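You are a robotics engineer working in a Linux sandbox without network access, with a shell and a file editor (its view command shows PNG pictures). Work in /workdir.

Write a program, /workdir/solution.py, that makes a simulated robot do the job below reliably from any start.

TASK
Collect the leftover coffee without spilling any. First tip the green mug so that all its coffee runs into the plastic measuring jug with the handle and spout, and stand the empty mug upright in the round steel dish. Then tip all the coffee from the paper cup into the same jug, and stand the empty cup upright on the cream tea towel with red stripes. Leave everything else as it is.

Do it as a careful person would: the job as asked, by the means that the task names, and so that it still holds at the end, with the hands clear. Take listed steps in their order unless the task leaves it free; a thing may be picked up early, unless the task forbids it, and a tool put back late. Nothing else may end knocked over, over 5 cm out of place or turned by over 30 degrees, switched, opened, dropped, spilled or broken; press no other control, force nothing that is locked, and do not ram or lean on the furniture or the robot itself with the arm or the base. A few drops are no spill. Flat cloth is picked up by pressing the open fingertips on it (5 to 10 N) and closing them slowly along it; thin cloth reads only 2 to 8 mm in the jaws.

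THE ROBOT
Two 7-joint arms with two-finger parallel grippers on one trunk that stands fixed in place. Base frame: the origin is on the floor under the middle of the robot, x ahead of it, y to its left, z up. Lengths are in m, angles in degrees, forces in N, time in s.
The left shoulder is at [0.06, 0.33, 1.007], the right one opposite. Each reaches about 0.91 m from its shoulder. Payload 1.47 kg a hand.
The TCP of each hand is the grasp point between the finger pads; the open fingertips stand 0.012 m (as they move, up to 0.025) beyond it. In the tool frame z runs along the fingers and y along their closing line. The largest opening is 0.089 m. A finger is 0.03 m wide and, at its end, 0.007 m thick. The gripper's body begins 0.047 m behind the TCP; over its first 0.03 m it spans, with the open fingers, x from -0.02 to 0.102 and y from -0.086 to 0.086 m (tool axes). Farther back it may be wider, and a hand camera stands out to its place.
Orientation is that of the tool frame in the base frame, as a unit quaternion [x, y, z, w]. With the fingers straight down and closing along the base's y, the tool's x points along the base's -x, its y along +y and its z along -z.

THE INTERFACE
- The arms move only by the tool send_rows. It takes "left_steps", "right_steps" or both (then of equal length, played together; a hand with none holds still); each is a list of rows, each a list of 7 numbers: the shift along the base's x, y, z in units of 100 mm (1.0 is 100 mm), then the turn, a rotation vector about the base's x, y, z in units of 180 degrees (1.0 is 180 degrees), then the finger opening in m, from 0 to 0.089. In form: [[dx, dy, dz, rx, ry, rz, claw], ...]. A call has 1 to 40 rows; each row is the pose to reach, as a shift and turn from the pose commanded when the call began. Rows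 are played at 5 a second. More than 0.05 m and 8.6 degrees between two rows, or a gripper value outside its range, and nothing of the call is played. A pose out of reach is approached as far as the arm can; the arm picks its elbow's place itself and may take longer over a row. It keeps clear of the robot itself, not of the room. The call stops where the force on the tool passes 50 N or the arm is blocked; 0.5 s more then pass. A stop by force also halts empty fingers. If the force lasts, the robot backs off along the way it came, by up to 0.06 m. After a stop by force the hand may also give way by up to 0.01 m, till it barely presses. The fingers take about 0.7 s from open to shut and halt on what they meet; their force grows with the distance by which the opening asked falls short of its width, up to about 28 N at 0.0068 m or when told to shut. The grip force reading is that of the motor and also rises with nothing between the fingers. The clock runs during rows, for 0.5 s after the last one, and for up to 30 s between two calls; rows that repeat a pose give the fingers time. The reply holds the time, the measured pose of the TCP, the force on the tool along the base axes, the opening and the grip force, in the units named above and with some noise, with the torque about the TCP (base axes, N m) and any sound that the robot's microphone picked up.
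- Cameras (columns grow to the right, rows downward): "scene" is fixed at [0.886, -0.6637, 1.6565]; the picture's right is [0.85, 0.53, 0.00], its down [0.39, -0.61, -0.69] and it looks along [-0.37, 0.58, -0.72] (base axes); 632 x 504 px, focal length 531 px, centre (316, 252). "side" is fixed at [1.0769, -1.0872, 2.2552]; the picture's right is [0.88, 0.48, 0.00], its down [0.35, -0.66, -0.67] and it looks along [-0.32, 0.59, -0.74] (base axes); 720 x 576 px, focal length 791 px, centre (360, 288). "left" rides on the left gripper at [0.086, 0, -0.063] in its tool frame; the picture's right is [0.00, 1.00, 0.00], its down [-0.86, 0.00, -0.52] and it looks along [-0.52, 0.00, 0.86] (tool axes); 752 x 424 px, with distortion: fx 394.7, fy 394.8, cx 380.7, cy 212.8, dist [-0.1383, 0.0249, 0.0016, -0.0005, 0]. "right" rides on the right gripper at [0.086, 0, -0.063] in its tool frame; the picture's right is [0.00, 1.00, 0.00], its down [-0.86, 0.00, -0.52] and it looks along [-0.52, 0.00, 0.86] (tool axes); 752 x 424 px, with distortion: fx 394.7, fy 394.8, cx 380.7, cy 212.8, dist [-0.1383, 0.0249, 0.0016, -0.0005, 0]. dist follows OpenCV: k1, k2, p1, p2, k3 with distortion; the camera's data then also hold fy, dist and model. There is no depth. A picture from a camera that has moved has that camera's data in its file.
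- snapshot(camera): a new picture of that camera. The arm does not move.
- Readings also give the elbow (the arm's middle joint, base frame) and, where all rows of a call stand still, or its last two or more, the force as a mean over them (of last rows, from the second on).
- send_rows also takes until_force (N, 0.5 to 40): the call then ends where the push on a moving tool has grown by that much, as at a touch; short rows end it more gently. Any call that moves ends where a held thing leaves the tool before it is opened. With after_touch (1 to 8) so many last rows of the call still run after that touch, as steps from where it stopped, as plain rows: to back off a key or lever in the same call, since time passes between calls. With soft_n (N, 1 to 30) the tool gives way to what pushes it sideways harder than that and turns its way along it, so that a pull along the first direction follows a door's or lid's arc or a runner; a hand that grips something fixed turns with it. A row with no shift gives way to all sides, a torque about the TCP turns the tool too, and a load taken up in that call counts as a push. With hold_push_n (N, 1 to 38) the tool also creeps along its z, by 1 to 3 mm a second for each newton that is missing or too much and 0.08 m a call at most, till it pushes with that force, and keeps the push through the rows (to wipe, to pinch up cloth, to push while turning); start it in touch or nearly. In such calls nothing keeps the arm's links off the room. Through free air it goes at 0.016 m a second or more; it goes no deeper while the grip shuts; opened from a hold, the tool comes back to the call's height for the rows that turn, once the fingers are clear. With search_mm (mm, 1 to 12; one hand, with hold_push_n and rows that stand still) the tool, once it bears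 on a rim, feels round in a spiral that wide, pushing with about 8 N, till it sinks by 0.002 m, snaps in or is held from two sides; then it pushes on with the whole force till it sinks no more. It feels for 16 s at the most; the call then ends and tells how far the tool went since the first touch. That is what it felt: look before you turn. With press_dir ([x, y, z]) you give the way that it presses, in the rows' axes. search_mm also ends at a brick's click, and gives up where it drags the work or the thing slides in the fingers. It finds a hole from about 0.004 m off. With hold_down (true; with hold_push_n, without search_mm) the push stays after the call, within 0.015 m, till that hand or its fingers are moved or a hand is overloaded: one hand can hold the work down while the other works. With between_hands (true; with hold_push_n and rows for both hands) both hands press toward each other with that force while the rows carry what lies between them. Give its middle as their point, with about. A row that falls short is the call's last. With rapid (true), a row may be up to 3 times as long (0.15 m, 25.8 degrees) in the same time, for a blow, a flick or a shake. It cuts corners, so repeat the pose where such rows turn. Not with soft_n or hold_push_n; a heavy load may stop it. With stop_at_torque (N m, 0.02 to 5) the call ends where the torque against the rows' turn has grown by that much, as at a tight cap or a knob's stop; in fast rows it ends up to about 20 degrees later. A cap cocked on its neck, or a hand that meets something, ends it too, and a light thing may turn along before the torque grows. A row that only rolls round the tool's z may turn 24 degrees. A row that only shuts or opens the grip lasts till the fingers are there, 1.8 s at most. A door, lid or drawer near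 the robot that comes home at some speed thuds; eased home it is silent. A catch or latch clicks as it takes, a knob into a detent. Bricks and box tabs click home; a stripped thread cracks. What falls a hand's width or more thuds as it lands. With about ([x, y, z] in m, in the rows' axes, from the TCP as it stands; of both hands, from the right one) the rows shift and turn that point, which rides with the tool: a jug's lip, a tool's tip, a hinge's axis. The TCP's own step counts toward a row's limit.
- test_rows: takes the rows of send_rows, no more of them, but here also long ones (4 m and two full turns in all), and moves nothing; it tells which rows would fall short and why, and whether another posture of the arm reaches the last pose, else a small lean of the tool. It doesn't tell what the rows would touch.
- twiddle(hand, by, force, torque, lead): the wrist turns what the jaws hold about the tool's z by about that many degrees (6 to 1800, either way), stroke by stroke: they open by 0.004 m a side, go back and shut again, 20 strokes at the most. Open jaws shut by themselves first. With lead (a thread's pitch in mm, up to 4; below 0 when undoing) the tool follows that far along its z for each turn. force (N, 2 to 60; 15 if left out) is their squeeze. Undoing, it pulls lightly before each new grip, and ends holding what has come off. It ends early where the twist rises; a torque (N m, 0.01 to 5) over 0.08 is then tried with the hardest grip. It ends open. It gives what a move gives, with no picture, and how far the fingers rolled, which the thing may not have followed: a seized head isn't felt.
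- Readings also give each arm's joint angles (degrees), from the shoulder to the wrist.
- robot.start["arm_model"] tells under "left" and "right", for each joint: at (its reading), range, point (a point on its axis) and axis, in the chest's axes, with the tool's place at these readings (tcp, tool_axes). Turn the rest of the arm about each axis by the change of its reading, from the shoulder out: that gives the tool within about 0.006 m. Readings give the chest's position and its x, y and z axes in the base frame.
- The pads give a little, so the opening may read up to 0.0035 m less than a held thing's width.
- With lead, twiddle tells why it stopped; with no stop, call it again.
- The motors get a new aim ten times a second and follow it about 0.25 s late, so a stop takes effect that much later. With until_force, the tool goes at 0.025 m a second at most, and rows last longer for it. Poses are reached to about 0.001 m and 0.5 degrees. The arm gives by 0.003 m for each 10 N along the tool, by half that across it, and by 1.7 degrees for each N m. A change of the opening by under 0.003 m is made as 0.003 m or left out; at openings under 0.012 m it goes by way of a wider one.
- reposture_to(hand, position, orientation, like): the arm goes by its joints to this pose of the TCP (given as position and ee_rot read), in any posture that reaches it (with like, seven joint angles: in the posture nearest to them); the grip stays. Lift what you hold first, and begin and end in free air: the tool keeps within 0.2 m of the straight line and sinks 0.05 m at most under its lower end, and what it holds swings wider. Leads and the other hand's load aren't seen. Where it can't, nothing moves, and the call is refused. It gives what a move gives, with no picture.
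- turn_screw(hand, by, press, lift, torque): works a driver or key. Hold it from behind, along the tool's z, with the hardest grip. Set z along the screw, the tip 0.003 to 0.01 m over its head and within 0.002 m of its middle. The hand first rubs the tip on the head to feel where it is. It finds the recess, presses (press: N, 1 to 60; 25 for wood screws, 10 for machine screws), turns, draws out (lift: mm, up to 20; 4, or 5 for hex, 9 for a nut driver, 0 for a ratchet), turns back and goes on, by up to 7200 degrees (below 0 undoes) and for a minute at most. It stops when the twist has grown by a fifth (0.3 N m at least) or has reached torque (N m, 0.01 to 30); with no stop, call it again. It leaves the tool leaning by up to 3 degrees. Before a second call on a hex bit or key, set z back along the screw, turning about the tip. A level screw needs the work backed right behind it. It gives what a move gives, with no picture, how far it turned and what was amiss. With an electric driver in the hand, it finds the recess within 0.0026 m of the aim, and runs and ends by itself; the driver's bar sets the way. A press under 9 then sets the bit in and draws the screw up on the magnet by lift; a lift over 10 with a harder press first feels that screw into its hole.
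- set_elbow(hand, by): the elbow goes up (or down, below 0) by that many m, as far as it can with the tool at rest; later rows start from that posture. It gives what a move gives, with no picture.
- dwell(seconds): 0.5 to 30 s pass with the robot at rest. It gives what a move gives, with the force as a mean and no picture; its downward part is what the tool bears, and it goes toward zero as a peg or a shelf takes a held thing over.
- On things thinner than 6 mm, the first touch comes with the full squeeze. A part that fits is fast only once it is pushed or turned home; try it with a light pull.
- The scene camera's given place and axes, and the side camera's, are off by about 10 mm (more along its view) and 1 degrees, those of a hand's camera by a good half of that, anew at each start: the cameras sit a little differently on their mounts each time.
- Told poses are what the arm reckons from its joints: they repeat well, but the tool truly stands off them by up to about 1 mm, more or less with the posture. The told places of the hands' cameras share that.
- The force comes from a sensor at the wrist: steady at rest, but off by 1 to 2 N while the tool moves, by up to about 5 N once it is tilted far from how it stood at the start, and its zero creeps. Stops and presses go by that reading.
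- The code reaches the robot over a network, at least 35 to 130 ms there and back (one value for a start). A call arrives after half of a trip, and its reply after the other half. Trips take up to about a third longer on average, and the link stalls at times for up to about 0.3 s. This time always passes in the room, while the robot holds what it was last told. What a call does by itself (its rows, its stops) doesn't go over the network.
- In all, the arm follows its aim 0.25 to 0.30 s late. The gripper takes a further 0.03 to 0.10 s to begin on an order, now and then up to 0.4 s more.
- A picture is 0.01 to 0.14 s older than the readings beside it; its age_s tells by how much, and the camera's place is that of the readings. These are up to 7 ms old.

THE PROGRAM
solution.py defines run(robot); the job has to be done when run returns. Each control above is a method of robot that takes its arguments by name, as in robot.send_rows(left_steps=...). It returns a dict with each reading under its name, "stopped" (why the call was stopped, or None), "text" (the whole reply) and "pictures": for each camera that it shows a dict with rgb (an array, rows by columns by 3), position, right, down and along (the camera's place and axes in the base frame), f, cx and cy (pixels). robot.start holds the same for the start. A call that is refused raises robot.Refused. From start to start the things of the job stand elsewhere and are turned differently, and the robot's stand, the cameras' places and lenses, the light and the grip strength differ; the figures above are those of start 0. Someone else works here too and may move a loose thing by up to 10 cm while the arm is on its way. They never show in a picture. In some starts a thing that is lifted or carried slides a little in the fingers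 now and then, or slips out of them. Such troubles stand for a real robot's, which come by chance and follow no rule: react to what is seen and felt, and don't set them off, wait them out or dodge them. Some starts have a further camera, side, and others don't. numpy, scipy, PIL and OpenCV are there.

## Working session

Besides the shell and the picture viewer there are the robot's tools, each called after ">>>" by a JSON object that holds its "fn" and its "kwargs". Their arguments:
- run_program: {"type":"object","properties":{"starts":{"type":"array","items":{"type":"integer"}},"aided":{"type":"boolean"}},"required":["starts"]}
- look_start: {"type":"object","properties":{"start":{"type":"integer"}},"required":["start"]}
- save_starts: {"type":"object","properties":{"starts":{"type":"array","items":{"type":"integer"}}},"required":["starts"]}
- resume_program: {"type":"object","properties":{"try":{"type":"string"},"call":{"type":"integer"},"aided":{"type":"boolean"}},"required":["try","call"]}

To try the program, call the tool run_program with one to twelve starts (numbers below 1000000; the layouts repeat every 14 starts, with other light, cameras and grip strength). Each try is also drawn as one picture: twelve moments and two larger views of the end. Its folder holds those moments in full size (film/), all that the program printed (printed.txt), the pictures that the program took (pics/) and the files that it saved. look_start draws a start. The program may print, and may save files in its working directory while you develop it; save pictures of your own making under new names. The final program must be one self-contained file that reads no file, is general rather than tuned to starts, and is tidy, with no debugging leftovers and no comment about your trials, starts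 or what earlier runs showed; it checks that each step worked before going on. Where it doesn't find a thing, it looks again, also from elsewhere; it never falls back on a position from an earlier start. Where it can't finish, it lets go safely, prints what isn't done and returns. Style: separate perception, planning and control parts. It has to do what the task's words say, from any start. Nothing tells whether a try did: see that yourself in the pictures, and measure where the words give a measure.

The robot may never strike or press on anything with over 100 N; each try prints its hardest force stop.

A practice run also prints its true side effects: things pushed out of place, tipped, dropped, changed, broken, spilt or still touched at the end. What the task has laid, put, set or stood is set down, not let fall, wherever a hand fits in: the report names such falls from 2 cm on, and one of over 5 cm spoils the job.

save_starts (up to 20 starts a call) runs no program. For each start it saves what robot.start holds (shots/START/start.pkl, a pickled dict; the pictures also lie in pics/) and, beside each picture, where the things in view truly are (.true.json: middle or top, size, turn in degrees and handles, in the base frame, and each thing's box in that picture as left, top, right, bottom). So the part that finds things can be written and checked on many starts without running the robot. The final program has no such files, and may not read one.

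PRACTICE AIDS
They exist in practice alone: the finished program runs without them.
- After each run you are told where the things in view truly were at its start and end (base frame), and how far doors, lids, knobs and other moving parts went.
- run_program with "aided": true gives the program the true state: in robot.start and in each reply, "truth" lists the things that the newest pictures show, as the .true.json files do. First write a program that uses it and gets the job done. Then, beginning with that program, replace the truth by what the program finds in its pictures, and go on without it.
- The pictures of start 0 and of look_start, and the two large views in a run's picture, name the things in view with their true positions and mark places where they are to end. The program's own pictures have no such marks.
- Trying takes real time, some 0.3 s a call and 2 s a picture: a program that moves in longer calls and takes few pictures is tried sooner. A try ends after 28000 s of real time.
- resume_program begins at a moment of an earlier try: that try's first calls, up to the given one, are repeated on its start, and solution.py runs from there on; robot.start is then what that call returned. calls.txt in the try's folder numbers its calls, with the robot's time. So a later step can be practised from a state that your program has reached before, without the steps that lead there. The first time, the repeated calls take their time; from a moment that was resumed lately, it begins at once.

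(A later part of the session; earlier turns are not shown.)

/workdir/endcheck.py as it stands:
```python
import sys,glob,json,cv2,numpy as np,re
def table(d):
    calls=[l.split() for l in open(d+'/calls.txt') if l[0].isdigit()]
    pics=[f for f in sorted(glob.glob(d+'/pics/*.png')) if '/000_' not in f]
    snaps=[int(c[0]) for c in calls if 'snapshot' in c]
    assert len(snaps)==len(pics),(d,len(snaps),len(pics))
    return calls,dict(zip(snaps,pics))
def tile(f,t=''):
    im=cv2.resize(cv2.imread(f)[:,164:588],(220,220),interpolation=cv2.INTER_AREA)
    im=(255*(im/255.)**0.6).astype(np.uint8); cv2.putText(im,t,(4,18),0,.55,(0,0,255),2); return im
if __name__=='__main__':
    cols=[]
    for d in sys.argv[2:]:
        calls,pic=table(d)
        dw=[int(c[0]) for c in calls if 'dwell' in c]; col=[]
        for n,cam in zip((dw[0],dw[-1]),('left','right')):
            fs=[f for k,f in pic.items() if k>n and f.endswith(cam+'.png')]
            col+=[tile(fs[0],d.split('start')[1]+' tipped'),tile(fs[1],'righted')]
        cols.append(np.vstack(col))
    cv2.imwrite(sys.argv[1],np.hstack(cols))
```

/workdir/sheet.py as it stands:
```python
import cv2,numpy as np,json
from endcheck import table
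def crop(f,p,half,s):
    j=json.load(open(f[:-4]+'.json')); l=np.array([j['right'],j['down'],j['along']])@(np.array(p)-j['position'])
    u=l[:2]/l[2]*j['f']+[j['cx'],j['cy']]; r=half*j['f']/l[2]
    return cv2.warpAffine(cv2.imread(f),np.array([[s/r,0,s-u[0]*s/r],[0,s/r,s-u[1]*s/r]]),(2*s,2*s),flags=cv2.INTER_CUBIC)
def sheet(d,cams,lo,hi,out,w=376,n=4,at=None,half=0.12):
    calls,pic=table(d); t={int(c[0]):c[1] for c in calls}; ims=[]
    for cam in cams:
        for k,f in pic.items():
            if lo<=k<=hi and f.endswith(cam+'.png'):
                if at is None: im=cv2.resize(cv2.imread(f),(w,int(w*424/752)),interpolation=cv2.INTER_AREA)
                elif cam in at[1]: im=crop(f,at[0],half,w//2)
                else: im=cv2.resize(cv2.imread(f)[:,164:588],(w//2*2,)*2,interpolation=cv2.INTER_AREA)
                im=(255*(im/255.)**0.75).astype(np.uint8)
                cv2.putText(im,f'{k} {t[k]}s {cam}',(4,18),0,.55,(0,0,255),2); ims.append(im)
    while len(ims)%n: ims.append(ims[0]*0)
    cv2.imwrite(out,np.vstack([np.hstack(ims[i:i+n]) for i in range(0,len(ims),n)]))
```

```bash
cd /workdir && tail -n 14 runs/023_start164/trace.txt | cut -c1-230; echo; tail -n 14 runs/023_start163/trace.txt | cut -c1-230; echo; grep -E "tip_out|HELD" runs/023_start166/trace.txt | sed -n 3,16p | cut -c1-200; python3 - <<'E'
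import pickle,numpy as np
for s in (164,163,157):
    L=pickle.load(open('runs/023_start%d/log.pkl'%s,'rb'))
    print(s,[(e['n'],e['truth']['paper cup']['tilt'],e['truth']['paper cup']['foot_top_z']) for e in L[-18:] if 'paper cup' in e['truth']][::2])
from sheet import sheet
sheet('runs/023_start164',['right','left','scene','side'],205,224,'v/s1.png',w=300,n=4,at=([0.71,0.0,0.82],['left','scene','side']),half=0.11)
E
```

```text
193 t 262.1 put_down/move right [0.7092, -0.0071, 0.8789] [0, 56, 18, 71, 65, 62, -118] F [0.1, 0.2, 0.3] w 0.0694 4.6  
      fits 40 63 56 71 | jug e1 y0 f63 | ish e1 f64 | mug e1 y-3 f71 | HELD slip(5,0,2|-5) | err(0,1,0|-1)
198 t 265.6 put_down/touch_down/move right [0.7087, -0.0077, 0.862] [0, 56, 18, 72, 64, 60, -119] F [0.2, 0.1, 0.1] w 0.0694 4.2  
199 t 269.8 put_down/touch_down/feel right [0.7094, -0.0085, 0.8288] [0, 60, 18, 70, 64, 60, -121] F [0.2, 0.3, 0.2] w 0.0694 4.1  
      fits 38 62 56 71 | jug e2 y0 f62 | ish e1 f64 | mug e2 y-3 f71 | cup e12 f42
204 t 274.5 put_down/stand_clear/release/set_fingers right [0.7098, -0.0088, 0.8281] [0, 61, 18, 69, 64, 60, -122] F [0.0, 0.3, -0.1] w 0.0887 0.1  
205 t 277.3 put_down/stand_clear/withdraw/move right [0.7096, -0.0832, 0.8586] [-7, 55, 17, 74, 62, 67, -122] F [0.4, 0.4, 0.4] w 0.0887 0.0  
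206 t 280.3 put_down/stand_clear/withdraw/move right [0.7096, -0.0829, 1.0201] [-8, 42, 18, 72, 60, 73, -108] F [0.0, 0.4, 0.3] w 0.0887 0.1  
      fits 58 59 75 37 | jug e2 y0 f62 | ish e1 f64 | mug e2 y-3 f75 | cup e12 f42
211 t 283.3 is_placed/find/other_views/aim_camera/swing right [0.6008, -0.3048, 1.127] [-24, 7, 1, 108, 76, 86, -115] F [0.3, 0.4, -0.1] w 0.0887 0.1  
      fits 38 38 | jug e2 y0 f62 | ish e1 f64 | mug e2 y-3 f75 | cup e12 f42
216 t 291.8 is_placed/find/other_views/aim_camera/swing right [0.5136, -0.0806, 1.2194] [22, -26, 7, 128, -13, 23, 20] F [0.4, 0.4, 0.0] w 0.0887 0.1  
      fits 46 92 | jug e2 y0 f62 | ish e1 f64 | mug e2 y-3 f75 | cup e5 f46
      fits 73 61 72 52 | jug e1 y0 f73 | ish e1 f64 | mug e2 y-3 f72 | cup e3 f52

      fits 89 | jug e2 y0 f62 | ish e0 f71 | mug e1 y0 f70 | HELD slip(5,-1,6|-2) | err(-0,-1,-2|-1)
      fits 61 60 50 76 | jug e2 y0 f62 | ish e0 f71 | mug e1 y0 f76 | HELD slip(4,0,7|-2) | err(-1,0,-0|-1)
156 t 250.0 put_down/carry right [0.7142, 0.0448, 0.9906] [-1, 53, 27, 66, 64, 61, -110] F [-0.1, 0.8, -0.8] w 0.0692 3.9  
      fits 49 62 53 75 | jug e1 y0 f62 | ish e0 f71 | mug e0 y0 f75 | HELD slip(3,0,8|-2) | err(-2,0,0|-1)
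160 t 253.7 put_down/move right [0.7144, 0.0453, 0.8611] [-1, 65, 28, 64, 64, 58, -120] F [0.0, 1.0, -1.1] w 0.0692 3.5  
      fits 43 63 58 67 | jug e1 y0 f63 | ish e0 f71 | mug e1 y0 f67 | HELD slip(5,2,7|-3) | err(-1,2,-0|1)
164 t 255.7 put_down/touch_down/move right [0.7156, 0.044, 0.8465] [-1, 68, 28, 62, 64, 59, -122] F [0.1, 0.8, -1.1] w 0.0692 2.8  
165 t 260.5 put_down/touch_down/feel right [0.7161, 0.0437, 0.8159] [0, 72, 28, 59, 64, 59, -123] F [-0.1, 1.2, 1.7] w 0.0692 3.8 stopped in row 18 (right hand): the force on the tool changed by as mu 
      fits 43 62 57 63 | jug e0 y0 f62 | ish e0 f71 | mug e1 y0 f63 | cup e1 f42
169 t 263.9 put_down/stand_clear/release/set_fingers right [0.716, 0.0435, 0.8155] [0, 72, 28, 59, 64, 59, -123] F [-0.1, 1.1, -0.7] w 0.0888 0.1  
170 t 266.7 put_down/stand_clear/withdraw/move right [0.7159, -0.0346, 0.8326] [-9, 67, 27, 67, 62, 65, -125] F [-0.4, 0.9, -0.9] w 0.0888 0.1  
171 t 269.9 put_down/stand_clear/withdraw/move right [0.7156, -0.0351, 1.0192] [-11, 48, 30, 71, 62, 68, -110] F [-0.4, 1.1, -1.1] w 0.0888 0.1  
      fits 61 55 73 62 84 | jug e0 y0 f62 | ish e0 f71 | mug e0 y0 f73 | cup e1 f62
      fits 61 54 73 62 | jug e0 y0 f62 | ish e0 f71 | mug e0 y0 f73 | cup e0 f62

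      fits 75 61 69 60 | jug e1 y0 f65 | cup e2 f69 | ish e3 f63 | HELD slip(-1,1,1|-0) | err(-1,-0,1|-1)
40 t 75.6 pour/tip_out/tip/move left [0.4315, -0.0051, 1.0076] [10, -17, 28, 139, 64, 30, -76] F [-1.1, -2.1, -2.9] w 0.0792 22.9  
41 t 79.0 pour/tip_out/tip left [0.4261, -0.0043, 1.0014] [3, -5, 27, 123, 40, 56, -47] F [-0.1, -0.4, -3.5] w 0.0792 23.3  
      fits 74 61 65 63 | jug e1 y0 f65 | cup e2 f65 | ish e3 f63 | HELD slip(-0,1,1|-0) | err(-0,0,-0|1)
45 t 83.2 pour/tip_out/tip left [0.4317, -0.0055, 0.9934] [3, 14, 25, 102, 32, 80, -30] F [0.6, 1.0, -4.1] w 0.0792 22.8  
      fits 67 61 65 61 | jug e1 y0 f65 | cup e2 f65 | ish e3 f63 | HELD slip(-1,0,1|-0) | err(-1,-1,0|0)
49 t 90.3 pour/tip_out/tip left [0.464, -0.0148, 0.9895] [10, 68, 28, 38, 39, 129, 17] F [1.1, 3.9, -3.3] w 0.0792 22.9  
50 t 93.3 pour/tip_out/has_run_dry/rest left [0.464, -0.0146, 0.9895] [10, 68, 27, 38, 39, 129, 17] F [1.1, 4.2, -3.5] w 0.0792 23.3  
      fits 69 61 66 42 -14 | jug e1 y0 f65 | cup e2 f66 | ish e3 f63 | HELD slip(1,1,1|7) | err(-0,-0,2|0)
54 t 96.1 pour/tip_out/tip/move left [0.447, -0.0089, 0.9697] [9, 50, 24, 61, 28, 115, -7] F [1.6, 4.0, -3.3] w 0.0792 22.5  
55 t 101.5 pour/tip_out/tip left [0.4311, -0.0047, 1.0068] [10, -16, 27, 137, 48, 31, -63] F [-0.4, -1.6, -2.1] w 0.0792 22.6  
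      fits 77 60 65 60 | jug e1 y0 f65 | cup e2 f65 | ish e3 f63 | HELD slip(2,1,-1|6) | err(-1,0,-1|1)
      fits 79 64 65 65 | jug e2 y0 f64 | cup e2 f65 | ish e3 f65 | HELD slip(1,1,0|7) | err(-0,0,1|0)
      fits 76 64 65 65 | jug e2 y0 f64 | cup e2 f65 | ish e1 f65 | HELD slip(1,1,0|7) | err(-1,-0,0|-1)
164 [(207, 13, [0.754, 0.891]), (209, 13, [0.754, 0.891]), (211, 13, [0.754, 0.891]), (213, 13, [0.754, 0.891]), (215, 13, [0.754, 0.891]), (217, 13, [0.754, 0.891]), (219, 13, [0.754, 0.891]), (221, 13, [0.754, 0.891]), (223, 13, [0.754, 0.891])]
163 [(160, 1, [0.805, 0.919]), (162, 1, [0.805, 0.919]), (164, 2, [0.79, 0.906]), (166, 1, [0.761, 0.875]), (168, 1, [0.761, 0.875]), (170, 0, [0.761, 0.873]), (172, 0, [0.761, 0.873]), (174, 0, [0.761, 0.873]), (176, 0, [0.761, 0.873])]
157 [(195, 6, [0.806, 0.93]), (197, 6, [0.757, 0.882]), (199, 6, [0.757, 0.882]), (201, 6, [0.757, 0.882]), (203, 0, [0.761, 0.873]), (205, 0, [0.761, 0.873]), (207, 0, [0.761, 0.873]), (209, 0, [0.761, 0.873]), (211, 0, [0.761, 0.873])]
```

View /workdir/v/s1.png

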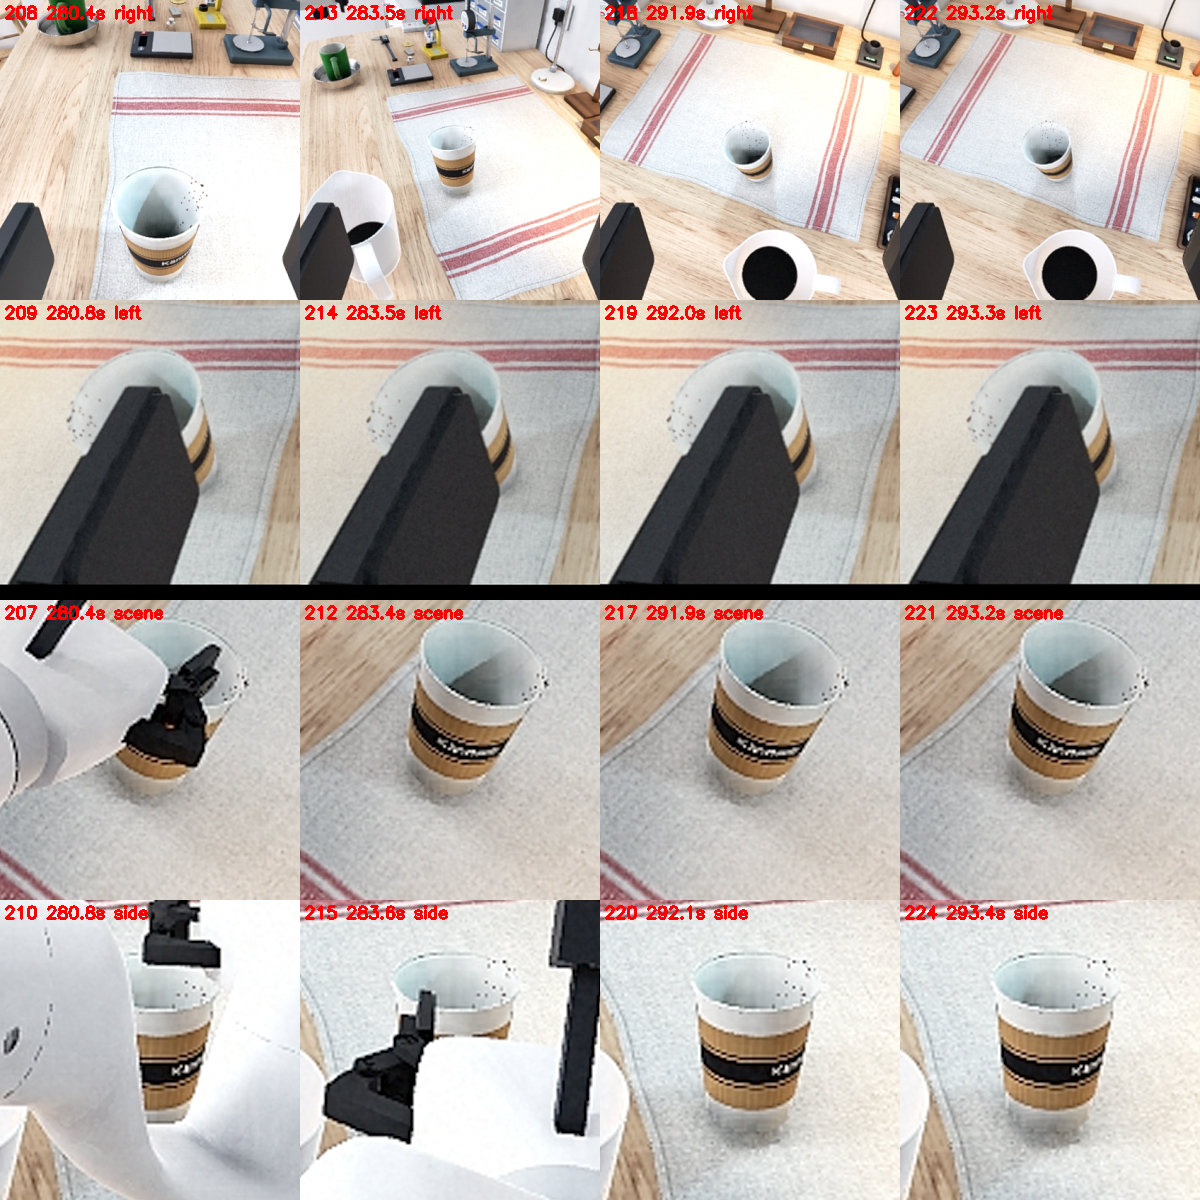

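```bash
cd /workdir && cat mk.sh && diff -u src_v2/2_plan.py src/2_plan.py; wc -l src/*.py
```

```text
#!/bin/bash
cd /workdir
P="src/0_head.py src/1_see.py src/2_plan.py src/3_control.py src/4_job.py"
case $1 in
 dev) cat $P src/dev.py > solution.py;;
 faults) cat $P src/dev.py src/faults.py src/scen.py > solution.py;;
 final) cat $P | grep -v '^ *LOG' > solution.py;;
esac
python3 -m py_compile solution.py && wc -l solution.py
--- src_v2/2_plan.py	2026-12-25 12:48:00.991709981 +0000
+++ src/2_plan.py	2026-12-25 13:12:11.376291331 +0000
@@ -25,6 +25,7 @@
 POUR_GAP = 0.015            # between the jug's rim and whatever is lowest while pouring
 LIP_BEFORE = 0.010          # the lip stays this far before the jug's axis, as the stream runs forward
 FULL_TILT = 110 * DEG
+SAG = 15 * DEG              # a vessel may turn this far between the fingers while it is tipped
 TOWEL_MARGIN = 0.09         # between the cup's axis and the towel's edges and stripes
 IMPOSSIBLE = 1000.0
 
@@ -76,9 +77,18 @@
 
 
 def standing(load, spot, yaw):
-    """Pose of the vessel with its foot on the spot, leaving room for its handle and for the hand under it."""
+    """Pose of the vessel with its foot on the spot, leaving room for its handle.
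+
+    If it is held so low that the hand would touch the bench, it leans a little on the far edge of its foot.
+    """
+    edge = load.shape.foot * heading(0)
+    for lean in np.arange(0, 13, 2) * DEG:
+        pose = frame(edge, turn([0, lean, 0])) @ frame(load.shape.height * UP - edge)
+        lift = max(0.008 - hand_bottom(pose @ load.hold), 0)
+        if not lift:
+            break
     aside = 0.005 * bool(load.shape.handle) * heading(yaw + load.handle)
-    return upright(spot - aside + max(load.shape.height, 0.008 - hand_bottom(load.hold)) * UP, yaw)
+    return upright(spot - aside + lift * UP, yaw) @ pose
 
 
 def carry_path(start, end, shoulder, shares):
@@ -308,7 +318,10 @@
         paths, slants = paths[which], np.array(choices)[which, 1]
         carry = carry_path(options.vessel, paths[:, 0], self.kinematics.shoulder, even(12))
         options.joints, cost = self.follow_loaded(options, load, carry)
-        options.cost += cost + self.follow_loaded(options, load, paths, (JUG,))[1]
+        tipped, tipping_cost = self.follow_loaded(options, load, paths, (JUG,))
+        options.cost += cost + tipping_cost
+        for sag in (-SAG, SAG):
+            options.cost += 4 * (self.kinematics.approach(tipped, paths[:, -1] @ load.slid(0, sag), 6)[1] > 0.002)
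         if load.shape.handle:       # a handle near the lip would catch drips
             options.cost += 6 * np.maximum(np.cos(options.handle - slants), 0) ** 2
         options.vessel = paths[:, 0]
  212 src/0_head.py
  439 src/1_see.py
  406 src/2_plan.py
  100 src/3_control.py
  379 src/4_job.py
   65 src/dev.py
   74 src/faults.py
    6 src/scen.py
   38 src/stub_see.py
 1719 total
```

```bash
cd /workdir && cat src/0_head.py src/2_plan.py
```

```text
"""Collect leftover coffee: empty the green mug and then the paper cup into the measuring jug,
and stand the mug in the steel dish and the cup on the striped tea towel.

Parts: shapes and geometry, perception, planning, control, the job.
Lengths are in metres, angles in radians, poses are 4 x 4 matrices in the base frame.
"""
from dataclasses import dataclass, field, replace
from functools import cached_property

import cv2
import numpy as np
from scipy.optimize import least_squares
from scipy.spatial.distance import cdist
from scipy.spatial.transform import Rotation


# ======================================================================================
# Shapes and geometry
# ======================================================================================

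DEG = np.pi / 180
UP = np.array([0.0, 0.0, 1.0])
RING = np.array([(np.cos(a), np.sin(a), 0) for a in np.arange(12) * 30 * DEG])
SIDES = ("left", "right")


class Trouble(Exception):
    """A step cannot be done."""


@dataclass(frozen=True, eq=False)
class Shape:
    """An open round vessel. Its frame lies in the middle of its rim, with z along its axis."""
    name: str
    rim: float              # outer radius at the rim
    foot: float             # outer radius at the foot
    height: float
    floor: float            # height of the inner floor
    handle: tuple = ()      # middle line of the handle: (distance from the axis, depth under the rim)
    spout: float = 0.0      # how far the spout, opposite the handle, stands out
    bands: tuple = ()       # depths at which the wall changes its colour
    dark_floor: float = 0.0     # radius of the inner floor, if it stands out from the wall

    def radius(self, depth):
        return self.rim + (self.foot - self.rim) * np.clip(depth / self.height, 0, 1)

    def hull(self):
        """Points on the rim and the foot."""
        return np.vstack([self.rim * RING, self.foot * RING - self.height * UP])


MUG = Shape("green mug", 0.039, 0.037, 0.095, 0.007, dark_floor=0.035,
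            handle=((0.048, 0.017), (0.058, 0.017), (0.068, 0.025), (0.072, 0.040), (0.068, 0.057),
                    (0.058, 0.070), (0.048, 0.076)))
CUP = Shape("paper cup", 0.045, 0.0305, 0.112, 0.007, bands=(0.021, 0.046, 0.065, 0.088))
JUG = Shape("measuring jug", 0.060, 0.0495, 0.145, 0.003, spout=0.012,
            handle=((0.068, 0.012), (0.078, 0.012), (0.088, 0.015), (0.094, 0.028), (0.095, 0.048),
                    (0.096, 0.068), (0.096, 0.088)))
DISH = Shape("steel dish", 0.075, 0.058, 0.042, 0.014)

TOWEL_HALF = np.array([0.21, 0.22, 0.0])        # half the stripes' length, and half their distance
TOWEL_HEM = 0.02
TOWEL_THICKNESS = 0.002


@dataclass
class Thing:
    """A vessel that stands upright."""
    shape: Shape
    rim: np.ndarray         # middle of the rim
    yaw: float = 0.0        # direction of the handle
    fit: float = 0.0        # how well it was seen there, up to about 1


@dataclass
class Load:
    """A vessel in a hand."""
    shape: Shape
    hold: np.ndarray        # pose of the tool in the vessel's frame
    handle: float           # direction of the handle in the vessel's frame

    def pose(self, tool):
        return tool @ np.linalg.inv(self.hold)

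    def tilt(self, tool):
        return np.arccos(min(self.pose(tool)[2, 2], 1))

    def slid(self, shift, angle):
        """The hold after a shift along the vessel's axes and a turn about the fingers' closing line."""
        return frame(place_of(self.hold) + shift, turn(np.multiply.outer(angle, [0, 1, 0])) @ self.hold[:3, :3])

    def points(self):
        """Points that span the vessel, in its own frame."""
        handle = [(out + 0.006) * heading(self.handle) - depth * UP for out, depth in self.shape.handle]
        return np.vstack([self.shape.hull(), *handle])


@dataclass
class Towel:
    """The part of the tea towel that lies between its stripes, which run along its x."""
    pose: np.ndarray

    def inset(self, points):
        """How far points lie inside its border."""
        return (TOWEL_HALF - np.abs((points - place_of(self.pose)) @ self.pose[:3, :3]))[..., :2].min(-1)


@dataclass
class World:
    """What is known of the bench."""
    table: float
    things: dict = field(default_factory=dict)
    towel: Towel = None
    clutter: np.ndarray = None      # height to keep above, for each cell of the bench map

    def stand(self, shape, places):
        """Where the rim of a vessel is that stands at these places (x, y): on the bench, or in the dish."""
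        rims = np.c_[places, np.full(len(places), self.table + shape.height)]
        if shape is not DISH and DISH in self.things:
            rims[:, 2] += DISH.floor * (length(places - self.things[DISH].rim[:2]) < DISH.rim - shape.foot)
        return rims

    def clutter_at(self, points):
        if self.clutter is None:
            return 0.0
        cells = np.clip((points[..., :2] - BENCH_CORNER) // MAP_CELL, 0, np.subtract(self.clutter.shape, 1)).astype(int)
        return self.clutter[cells[..., 0], cells[..., 1]]


BENCH_CORNER = np.array([0.2, -0.9])    # the part of the base's x-y plane that is mapped
BENCH_SIZE = np.array([1.0, 1.8])
MAP_CELL = 0.01


def heading(angle):
    angle = np.asarray(angle, float)
    return np.stack([np.cos(angle), np.sin(angle), np.zeros_like(angle)], -1)


def bearing(vector):
    return np.arctan2(vector[..., 1], vector[..., 0])


def wrap(angle):
    return (angle + np.pi) % (2 * np.pi) - np.pi


def length(vector):
    return np.linalg.norm(vector, axis=-1)


def turn(rotvec):
    rotvec = np.asarray(rotvec, float)
    return Rotation.from_rotvec(rotvec.reshape(-1, 3)).as_matrix().reshape(rotvec.shape[:-1] + (3, 3))


def turn_between(start, end):
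    """Rotation vector, in base axes, from one pose to another."""
    change = end[..., :3, :3] @ np.swapaxes(start[..., :3, :3], -1, -2)
    return Rotation.from_matrix(change.reshape(-1, 3, 3)).as_rotvec().reshape(change.shape[:-1])


def frame(position, rotation=np.eye(3)):
    position = np.asarray(position, float)
    pose = np.zeros(np.broadcast_shapes(position.shape[:-1], rotation.shape[:-2]) + (4, 4))
    pose[..., :3, :3], pose[..., :3, 3], pose[..., 3, 3] = rotation, position, 1
    return pose


def upright(position, yaw):
    return frame(position, turn(np.asarray(yaw, float)[..., None] * UP))


def place_of(pose):
    return pose[..., :3, 3]


def apply(pose, points):
    """Points (n, 3) given in the frame of each pose, in the base frame."""
    return points @ np.swapaxes(pose[..., :3, :3], -1, -2) + pose[..., None, :3, 3]


def glide(start, end, shares):
    """Poses at the given shares of the straight way from start to end."""
    shift, spin = place_of(end) - place_of(start), turn_between(start, end)
    shares = np.asarray(shares)[:, None]
    return frame(place_of(start)[..., None, :] + shares * shift[..., None, :],
                 turn(shares * spin[..., None, :]) @ start[..., None, :3, :3])


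def lattice(*reaches):
    """All whole-numbered points within the reaches."""
    return np.stack(np.meshgrid(*(np.arange(-n, n + 1) for n in reaches), indexing="ij"), -1).reshape(-1, len(reaches))


def in_parts(function, items, size):
    """Apply a function to a long array part by part, which spares memory."""
    return np.concatenate([function(part) for part in np.array_split(items, len(items) // size + 1)])


def even(steps):
    return np.arange(1, steps + 1) / steps


def eased(steps):
    return (1 - np.cos(np.pi * even(steps))) / 2


def at_height(points, z):
    return np.asarray(points) * [1, 1, 0] + z * UP


# ======================================================================================
# Planning
# ======================================================================================

@dataclass(frozen=True)
class Grip:
    """How a vessel is taken from the side, with the hand's camera on top."""
    pitch: float            # of the fingers, under the level
    depth: float            # of the TCP under the rim
    short: float            # of the TCP before the axis
    standoff: float         # the last, straight part of the approach
    slant: float            # between approach and pouring direction; keeps the lower finger high
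    squeeze: float          # by how much the fingers are asked to close past its wall
    soft: bool              # it gives way before a touch can be felt

    def hold(self):
        return frame([-self.short, 0, -self.depth], pitched(self.pitch))


GRIPS = {MUG: Grip(45 * DEG, 0.022, 0.003, 0.07, 50 * DEG, 0.017, False),
         CUP: Grip(15 * DEG, 0.050, 0.007, 0.08, 70 * DEG, 0.009, True)}

FREE_HEIGHT = 0.26          # of the TCP over the table, where a hand may change its posture
CARRY_GAP = 0.03            # between a carried vessel and the jug's rim
POUR_GAP = 0.015            # between the jug's rim and whatever is lowest while pouring
LIP_BEFORE = 0.010          # the lip stays this far before the jug's axis, as the stream runs forward
FULL_TILT = 110 * DEG
SAG = 15 * DEG              # a vessel may turn this far between the fingers while it is tipped
TOWEL_MARGIN = 0.09         # between the cup's axis and the towel's edges and stripes
IMPOSSIBLE = 1000.0

CAMERA_IN_TOOL = frame([0.086, 0, -0.063], np.array([[0, -0.856, -0.517], [1, 0, 0], [0, -0.517, 0.856]]))

# The hand as spheres: x, y, z in the tool frame, and radius.
HAND = np.array(
    [(0, 0, -0.066, 0.020), (0, 0, -0.105, 0.034), (0, 0, -0.135, 0.040), (0, 0, -0.162, 0.052),
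     (0, 0, -0.205, 0.044), (0, 0, -0.250, 0.046), (0.092, 0, -0.074, 0.022), (0.062, 0, -0.105, 0.012),
     (-0.042, 0, -0.092, 0.022), (-0.042, 0, -0.112, 0.022)]
    + [(x, sign * y, z, r) for sign in (1, -1) for x, y, z, r in
       [(0, 0.032, -0.066, 0.020), (0, 0.025, -0.100, 0.030), (0, 0.072, -0.070, 0.016),
        (0, 0.056, -0.042, 0.017), (0.008, 0.049, -0.018, 0.009), (-0.008, 0.049, -0.018, 0.009),
        (0.008, 0.047, 0.005, 0.008), (-0.008, 0.047, 0.005, 0.008)]])

# The arm as spheres: from joint, to joint, share of the way, joint whose axis gives a sideways
# offset, that offset, and radius. The first UPPER_ARM of them lie before the forearm.
LINKS = ((1, 3, 0.0, 1, 0.0, 0.065), (1, 3, 0.0, 1, 0.06, 0.06), (1, 3, 0.35, 1, 0.02, 0.06),
         (1, 3, 0.65, 1, 0.0, 0.055), (1, 3, 1.0, 3, 0.05, 0.06), (1, 3, 1.0, 3, -0.05, 0.06),
         (3, 5, 0.3, 3, 0.0, 0.07), (3, 5, 0.55, 5, -0.01, 0.055), (3, 5, 0.78, 5, -0.06, 0.04),
         (3, 5, 1.0, 5, -0.075, 0.042), (3, 5, 1.0, 5, -0.01, 0.05))
UPPER_ARM = 4

# The robot's stand as spheres in the chest's axes: the two columns and the mast.
STAND = np.array([(0.06, y, z, 0.06) for y in (0.33, -0.33) for z in (-0.22, -0.14, -0.07)]
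                 + [(-0.107, 0, z, 0.045) for z in np.arange(-0.22, 0.7, 0.07)])


def pitched(pitch):
    """Tool axes for fingers that point along x and down by the pitch, with the camera on top."""
    sin, cos = np.sin(pitch), np.cos(pitch)
    return np.array([[sin, 0, cos], [0, -1, 0], [cos, 0, -sin]])


def backed_off(tool, distance):
    return tool @ frame([0, 0, -distance])


def raised_to(tool, z):
    return frame(at_height(place_of(tool), z), tool[..., :3, :3])


def opening_for(load):
    return 2 * load.shape.radius(-load.hold[2, 3]) - GRIPS[load.shape].squeeze


def hand_bottom(tool):
    return (apply(tool, HAND[:, :3])[..., 2] - HAND[:, 3]).min(-1)


def standing(load, spot, yaw):
    """Pose of the vessel with its foot on the spot, leaving room for its handle.

    If it is held so low that the hand would touch the bench, it leans a little on the far edge of its foot.
    """
    edge = load.shape.foot * heading(0)
    for lean in np.arange(0, 13, 2) * DEG:
        pose = frame(edge, turn([0, lean, 0])) @ frame(load.shape.height * UP - edge)
        lift = max(0.008 - hand_bottom(pose @ load.hold), 0)
        if not lift:
            break
    aside = 0.005 * bool(load.shape.handle) * heading(yaw + load.handle)
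    return upright(spot - aside + lift * UP, yaw) @ pose


def carry_path(start, end, shoulder, shares):
    """Poses of an upright vessel between two poses; it turns the way that does not wind up the wrist."""
    yaws = [bearing(pose[..., :3, 0]) for pose in (start, end)]
    out = [bearing(place_of(pose) - shoulder) for pose in (start, end)]
    spin = wrap(out[1] - out[0]) + wrap(yaws[1] - out[1]) - wrap(yaws[0] - out[0])
    shift = place_of(end) - place_of(start)
    return upright(place_of(start)[..., None, :] + shares[:, None] * shift[..., None, :],
                   yaws[0][..., None] + shares * spin[..., None])


def pour_path(load, jug, direction, slant, tilts):
    """Poses of a vessel that tips toward the direction, with its lip over the jug's middle.

    At each tilt it is as low as it can be with the vessel and the hand above the jug's rim.
    """
    lip = load.shape.rim * heading(slant)
    tipped = frame(np.zeros(3), turn(np.outer(tilts, heading(slant + np.pi / 2)))) @ frame(-lip)
    lowest = np.minimum(apply(tipped, load.points())[..., 2].min(-1), hand_bottom(tipped @ load.hold))
    gap = np.interp(tilts, [0, 30 * DEG], [CARRY_GAP, POUR_GAP])
    aim = upright(jug.rim - LIP_BEFORE * heading(direction), direction - slant)
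    return aim @ frame(np.outer(gap - lowest, UP)) @ tipped


def distance_to(thing, points):
    """Distance of points from a standing vessel, taken as solid."""
    shape, offset = thing.shape, points - thing.rim
    over = offset[..., 2]
    aside = length(offset[..., :2]) - shape.radius(-over)
    if shape.handle:
        way, reach = heading(thing.yaw)[:2], max(out for out, _ in shape.handle)
        along = np.clip(offset[..., :2] @ way, 0.01 - shape.rim - shape.spout, reach)
        aside = np.minimum(aside, length(offset[..., :2] - along[..., None] * way) - 0.01)
    return np.hypot(np.maximum(aside, 0), np.maximum(over, 0)) + np.minimum(np.maximum(aside, over), 0)


def crowding(margin, least, wanted):
    """Cost of a margin: nothing above the wanted one, prohibitive under the least."""
    return 4 * (np.maximum(wanted - margin, 0) / (wanted - least)) ** 2 + IMPOSSIBLE * (margin < least)


class Kinematics:
    """One arm's model. Every method works on a batch of postures."""

    def __init__(self, start, side):
        model = start["arm_model"][side]
        chest = frame(start["chest position"], np.array(start["chest axes"]).T)
        self.reference = np.radians(model["at"])
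        self.low, self.high = np.radians(model["range"]).T
        self.points = apply(chest, np.array(model["point"]))
        axes = np.array(model["axis"]) @ chest[:3, :3].T
        self.axes = axes / length(axes)[:, None]
        self.tool = chest @ frame(model["tcp"], Rotation.from_matrix(np.array(model["tool_axes"]).T).as_matrix())
        self.shoulder = self.points[0]
        self.stand = np.c_[apply(chest, STAND[:, :3]), STAND[:, 3]]

    def forward(self, joints):
        """The tool's pose, and a point on and the direction of each joint's axis."""
< truncated 18 characters >rn((joints - self.reference)[..., None] * self.axes)
        rotation, shift = np.eye(3), np.zeros((len(joints), 3))
        points, axes = np.zeros((2, len(joints), 7, 3))
        for k in range(7):
            points[:, k], axes[:, k] = rotation @ self.points[k] + shift, rotation @ self.axes[k]
            rotation = rotation @ turns[:, k]
            shift = points[:, k] - rotation @ self.points[k]
        return frame(shift, rotation) @ self.tool, points, axes

    def approach(self, joints, goal, rounds, relax=False):
        """Reach the goal with the least joint motion, as the arm itself does; relax also lifts the elbow.

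        Returns the joints, the remaining error and the distance from a singular posture.
        """
        for k in range(rounds):
            tool, points, axes = self.forward(joints)
            error = np.c_[place_of(goal) - place_of(tool), 0.3 * turn_between(tool, goal)]
            effect = np.concatenate([np.cross(axes, place_of(tool)[:, None] - points), 0.3 * axes], 2)
            square = effect.swapaxes(1, 2) @ effect
            wish = -joints * [0, 0, 0.3, 0, 0.03, 0, 0.03] * (relax and k < rounds - 8)
            rest = error[..., None] - effect.swapaxes(1, 2) @ wish[..., None]
            step = wish + (effect @ np.linalg.solve(square + 1e-5 * np.eye(6), rest))[..., 0]
            step /= np.maximum(1, np.abs(step).max(1, keepdims=True) / 0.35)
            joints = np.clip(joints + step, self.low, self.high)
        return joints, length(error), np.sqrt(np.abs(np.linalg.eigvalsh(square)[:, 0]))

    def postures(self, goals):
        """Elbow-up postures for the goals, with the wrist bent either way: goal numbers and joints."""
        wrists = [(j5, j6, j7) for j5 in (-1.3, 0, 1.3) for j6 in (-0.7, 1.2) for j7 in (-1.8, 0, 1.8)]
        which = np.repeat(np.arange(len(goals)), len(wrists))
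        seeds = np.tile([(0, 0.1, 0, 2.0, *wrist) for wrist in wrists], (len(goals), 1))
        seeds[:, 0] = bearing(place_of(backed_off(goals, 0.25)) - self.shoulder)[which] * self.axes[0, 2]
        joints, error, _ = self.approach(seeds, goals[which], 45, relax=True)
        good = np.flatnonzero((error < 1e-3) & (np.abs(joints[:, 2]) < 1.2))
        good = good[np.unique(np.c_[which[good], np.round(joints[good, 4:] / 0.5)], axis=0, return_index=True)[1]]
        return which[good], joints[good]

    def spheres(self, joints):
        """The arm and the hand as spheres (x, y, z, radius)."""
        tool, points, axes = self.forward(joints)
        links = [points[:, a] + share * (points[:, b] - points[:, a]) + offset * axes[:, axis]
                 for a, b, share, axis, offset, _ in LINKS]
        centres = np.concatenate([np.stack(links, 1), apply(tool, HAND[:, :3])], 1)
        radii = np.r_[[link[-1] for link in LINKS], HAND[:, 3]]
        return np.dstack([centres, np.broadcast_to(radii, centres.shape[:2])])


@dataclass
class Options:
    """Candidate plans: where each leaves the arm and the vessel, its cost, and its first decision."""
    joints: np.ndarray
    vessel: np.ndarray
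    handle: np.ndarray
    cost: np.ndarray
    choice: list

    def take(self, index):
        return Options(self.joints[index], self.vessel[index], self.handle[index], self.cost[index],
                       [self.choice[k] for k in index])

    def best(self, count, step):
        """The cheapest plans that leave the arm in clearly different postures."""
        cost, chosen = self.cost, []
        while len(chosen) < count and cost.min() < IMPOSSIBLE:
            chosen.append(cost.argmin())
            cost = np.where(length(self.joints - self.joints[chosen[-1]]) < 25 * DEG, IMPOSSIBLE, cost)
        if not chosen:
            raise Trouble(f"no clear way to {step}")
        return self.take(chosen)

    def branch(self, choices):
        """Every plan combined with every choice; also returns the number of the choice in each."""
        parent, which = np.divmod(np.arange(len(self.cost) * len(choices)), len(choices))
        options = self.take(parent)
        options.choice = [choices[k] if made is None else made for made, k in zip(options.choice, which)]
        return options, which


class Planner:
    """Chooses one arm's next move by simulating many ways of doing it and the steps that follow."""

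    def __init__(self, kinematics, joints, world, other_arm):
        self.kinematics, self.joints, self.world = kinematics, joints, world
        self.fixed = np.vstack([kinematics.stand, other_arm[other_arm[:, 3] > 0.015]])

    # ---- costs

    def clearance_cost(self, joints, touched=(), carried=None):
        """Cost of coming near anything but the touched shapes, for postures (plans, steps, 7)."""
        spheres = self.kinematics.spheres(joints.reshape(-1, 7)).reshape(*joints.shape[:2], -1, 4)
        upper, moving = spheres[:, :, :UPPER_ARM], spheres[:, :, UPPER_ARM:]
        over_table = moving[..., 2] - moving[..., 3] - self.world.table
        cost = crowding(over_table.min((1, 2)), 0.003, 0.03)
        cost += 200 * np.clip((self.world.clutter_at(moving[..., :3]) - over_table).max((1, 2)), 0, 0.06)
        big = moving[:, :, moving[0, 0, :, 3] > 0.015]
        gaps = [length(big[..., :3] - ball[:3]) - big[..., 3] - ball[3] for ball in self.fixed]
        cost += crowding(np.min(gaps, (0, 2, 3)), 0.015, 0.06)
        hand = big[:, :, len(LINKS) - UPPER_ARM:, None]
        own = length(hand[..., :3] - upper[:, :, None, :, :3]) - hand[..., 3] - upper[:, :, None, :, 3]
        cost += crowding(own.min((1, 2, 3)), 0.01, 0.04)
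        if carried is not None:
            moving = np.concatenate([moving, np.pad(carried, [(0, 0)] * 3 + [(0, 1)])], 2)
        for shape, thing in self.world.things.items():
            if shape not in touched:
                cost += crowding((distance_to(thing, moving[..., :3]) - moving[..., 3]).min((1, 2)), 0.005, 0.03)
        return cost

    def follow(self, joints, tools, touched=(), carried=None):
        """Let the arm follow tool paths (plans, steps, 4, 4): its last posture and the cost."""
        track, errors, freedom = [joints], [], []
        for step in range(tools.shape[1]):
            joints, error, free = self.kinematics.approach(joints, tools[:, step], 4)
            track.append(joints), errors.append(error), freedom.append(free)
        track = np.stack(track, 1)
        to_stop = np.minimum(track - self.kinematics.low, self.kinematics.high - track)[:, 1:].min((1, 2))
        cost = (IMPOSSIBLE * (np.max(errors, 0) > 0.002) + crowding(to_stop, 3 * DEG, 20 * DEG)
                + crowding(np.min(freedom, 0), 0.012, 0.06) + 0.1 * length(np.diff(track, axis=1)).sum(1)
                + (np.maximum(np.abs(track[:, 1:, 2]).max(1) - 30 * DEG, 0) / (40 * DEG)) ** 2
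                + (np.maximum(-track[:, 1:, 1].min(1) - 45 * DEG, 0) / (20 * DEG)) ** 2)

        def nearness(plans):
            return self.clearance_cost(track[plans, 1:], touched, None if carried is None else carried[plans])

        possible = np.flatnonzero(cost < IMPOSSIBLE)
        if len(possible):
            cost[possible] += in_parts(nearness, possible, 50)
        return joints, cost

    def follow_loaded(self, options, load, vessels, touched=()):
        """The same for paths of a held vessel."""
        turned = vessels @ upright(np.zeros(3), options.handle - load.handle)[:, None]
        return self.follow(options.joints, vessels @ load.hold, (load.shape, *touched), apply(turned, load.points()))

    def swing_cost(self, joints):
        """Cost of going straight by the joints from the present posture to the given ones."""
        track = self.joints + even(10)[:, None] * (joints - self.joints)[:, None]
        return self.clearance_cost(track) + 0.03 * length(joints - self.joints)

    # ---- stages; each adds one step of the job to the candidate plans

    def grasps(self, thing):
        grip, shape = GRIPS[thing.shape], thing.shape
        # The handle has to point toward the hand or away from it, clear of the fingers.
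        aside = np.array([*range(-48, 49, 12), *range(156, 205, 12)] if shape.handle else range(0, 360, 10)) * DEG
        vessels = upright(thing.rim, thing.yaw - aside)
        ready = backed_off(vessels @ grip.hold(), grip.standoff)
        hover = raised_to(ready, self.world.table + FREE_HEIGHT)
        which, joints = self.kinematics.postures(hover)
        if not len(which):
            raise Trouble(f"the {shape.name} is out of reach")
        vessels, ready, hover, aside = vessels[which], ready[which], hover[which], aside[which]
        options = Options(joints, raised_to(vessels, self.carry_height(shape)), aside, self.swing_cost(joints),
                          [(bearing(vessel[:3, 0]), posture) for vessel, posture in zip(vessels, joints)])
        down = np.concatenate([glide(hover, ready, even(4)), glide(ready, vessels @ grip.hold(), even(3))], 1)
        options.joints, cost = self.follow(joints, down, (shape,))
        options.cost += cost + bool(shape.handle) * np.sin(aside) ** 4
        options.joints, cost = self.follow(options.joints, glide(vessels, options.vessel, even(4)) @ grip.hold(),
                                           (shape,))
        options.cost += cost
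        return options.best(12, f"take the {shape.name}")

    def pours(self, options, load):
        slant = GRIPS[load.shape].slant
        choices = [(direction, side * slant) for direction in np.arange(0, 360, 15) * DEG for side in (1, -1)]
        tilts = np.linspace(0, FULL_TILT, 12)
        paths = np.array([pour_path(load, self.world.things[JUG], *choice, tilts) for choice in choices])
        options, which = options.branch(choices)
        paths, slants = paths[which], np.array(choices)[which, 1]
        carry = carry_path(options.vessel, paths[:, 0], self.kinematics.shoulder, even(12))
        options.joints, cost = self.follow_loaded(options, load, carry)
        tipped, tipping_cost = self.follow_loaded(options, load, paths, (JUG,))
        options.cost += cost + tipping_cost
        for sag in (-SAG, SAG):
            options.cost += 4 * (self.kinematics.approach(tipped, paths[:, -1] @ load.slid(0, sag), 6)[1] > 0.002)
        if load.shape.handle:       # a handle near the lip would catch drips
            options.cost += 6 * np.maximum(np.cos(options.handle - slants), 0) ** 2
        options.vessel = paths[:, 0]
        return options.best(6, f"pour from the {load.shape.name}")

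    def set_downs(self, options, load, spots, support):
        choices = [(yaw, spot) for yaw in np.arange(0, 360, 15) * DEG for spot, _ in spots]
        options, which = options.branch(choices)
        down = np.array([standing(load, spot, yaw) for yaw, spot in choices])[which]
        over = raised_to(down, self.carry_height(load.shape))
        carry = carry_path(options.vessel, over, self.kinematics.shoulder, even(12))
        options.joints, cost = self.follow_loaded(options, load, np.concatenate([carry, glide(over, down, even(4))], 1),
                                                  support)
        away = backed_off(down @ load.hold, GRIPS[load.shape].standoff)
        leave = np.concatenate([glide(down @ load.hold, away, even(2)),
                                glide(away, raised_to(away, self.world.table + FREE_HEIGHT), even(3))], 1)
        options.cost += cost + self.follow(options.joints, leave, (load.shape,))[1]
        options.cost += np.array([cost for _, cost in spots])[which % len(spots)]
        return options.best(1, f"set the {load.shape.name} down")

    def carry_height(self, shape):
        return self.world.table + JUG.height + CARRY_GAP + shape.height

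    def destination(self, shape):
        """Spots where the vessel's foot is to stand, each with a cost, and the shapes it may touch there."""
        if shape is MUG:
            return [(at_height(self.world.things[DISH].rim, self.world.table + DISH.floor), 0.0)], (DISH,)
        towel = self.world.towel.pose
        spots = apply(towel, lattice(2, 2, 0) / 2 * (TOWEL_HALF - TOWEL_MARGIN))
        spots = spots[np.argsort(length(spots - self.kinematics.shoulder))[:15]]
        return [(spot, 8 * length(spot - place_of(towel))) for spot in spots], ()

    def spare_spots(self, origin):
        """The same for putting a vessel back on the bare bench, where it came from or next to it."""
        spots = origin + 0.03 * lattice(1, 3, 0)
        return [(spot, 50 * length(spot - origin)) for spot in spots if not self.world.clutter_at(spot)], ()

    def raised(self, load, tool):
        """The pose of the held vessel once it is upright at the height at which it is carried."""
        pose = load.pose(tool)
        return upright(at_height(place_of(pose), self.carry_height(load.shape)), bearing(pose[:3, 0]))

    def holding(self, load, tool):
        """The present state as the only candidate, with the vessel raised to be carried."""
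        vessel = self.raised(load, tool)
        joints = self.follow(self.joints[None], glide(tool, vessel @ load.hold, even(4))[None])[0]
        return Options(joints, vessel[None], np.array([load.handle]), np.zeros(1), [None])

    # ---- decisions

    def choose_grasp(self, thing, full):
        """The direction to approach from, and the posture to begin in."""
        load = Load(thing.shape, GRIPS[thing.shape].hold(), 0.0)
        options = self.grasps(thing)
        if full:
            options = self.pours(options, load)
        return self.set_downs(options, load, *self.destination(thing.shape)).choice[0]

    def choose_pour(self, load, tool):
        """The direction to pour in, and where the lip lies on the vessel."""
        options = self.pours(self.holding(load, tool), load)
        return self.set_downs(options, load, *self.destination(load.shape)).choice[0]

    def choose_set_down(self, load, tool, spots, support):
        """The direction in which the hand points, and the spot."""
        return self.set_downs(self.holding(load, tool), load, spots, support).choice[0]

    def choose_views(self, target, yaw, pitch, distance):
        """Tool poses and postures, best first, that show the target from about the given direction."""
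        wishes = np.array([(a * DEG, b * DEG, c) for a in (-40, -20, 0, 20, 40) for b in (0, 15) for c in (0, 0.07)])
        cameras = np.array([upright(target, yaw + a) @ frame(np.zeros(3), pitched(pitch + b) @ turn(UP * np.pi / 2))
                            @ frame([0, 0, -distance - c]) for a, b, c in wishes])
        tools = cameras @ np.linalg.inv(CAMERA_IN_TOOL)
        which, joints = self.kinematics.postures(tools)
        if not len(which):
            return []
        tools = tools[which]
        cost = (self.swing_cost(joints) + self.follow(joints, tools[:, None])[1] + np.abs(wishes[which]) @ [3, 3, 8]
                + IMPOSSIBLE * (tools[:, 2, 3] < self.world.table + FREE_HEIGHT + 0.01))
        return [(tools[k], joints[k]) for k in np.argsort(cost) if cost[k] < IMPOSSIBLE]
```

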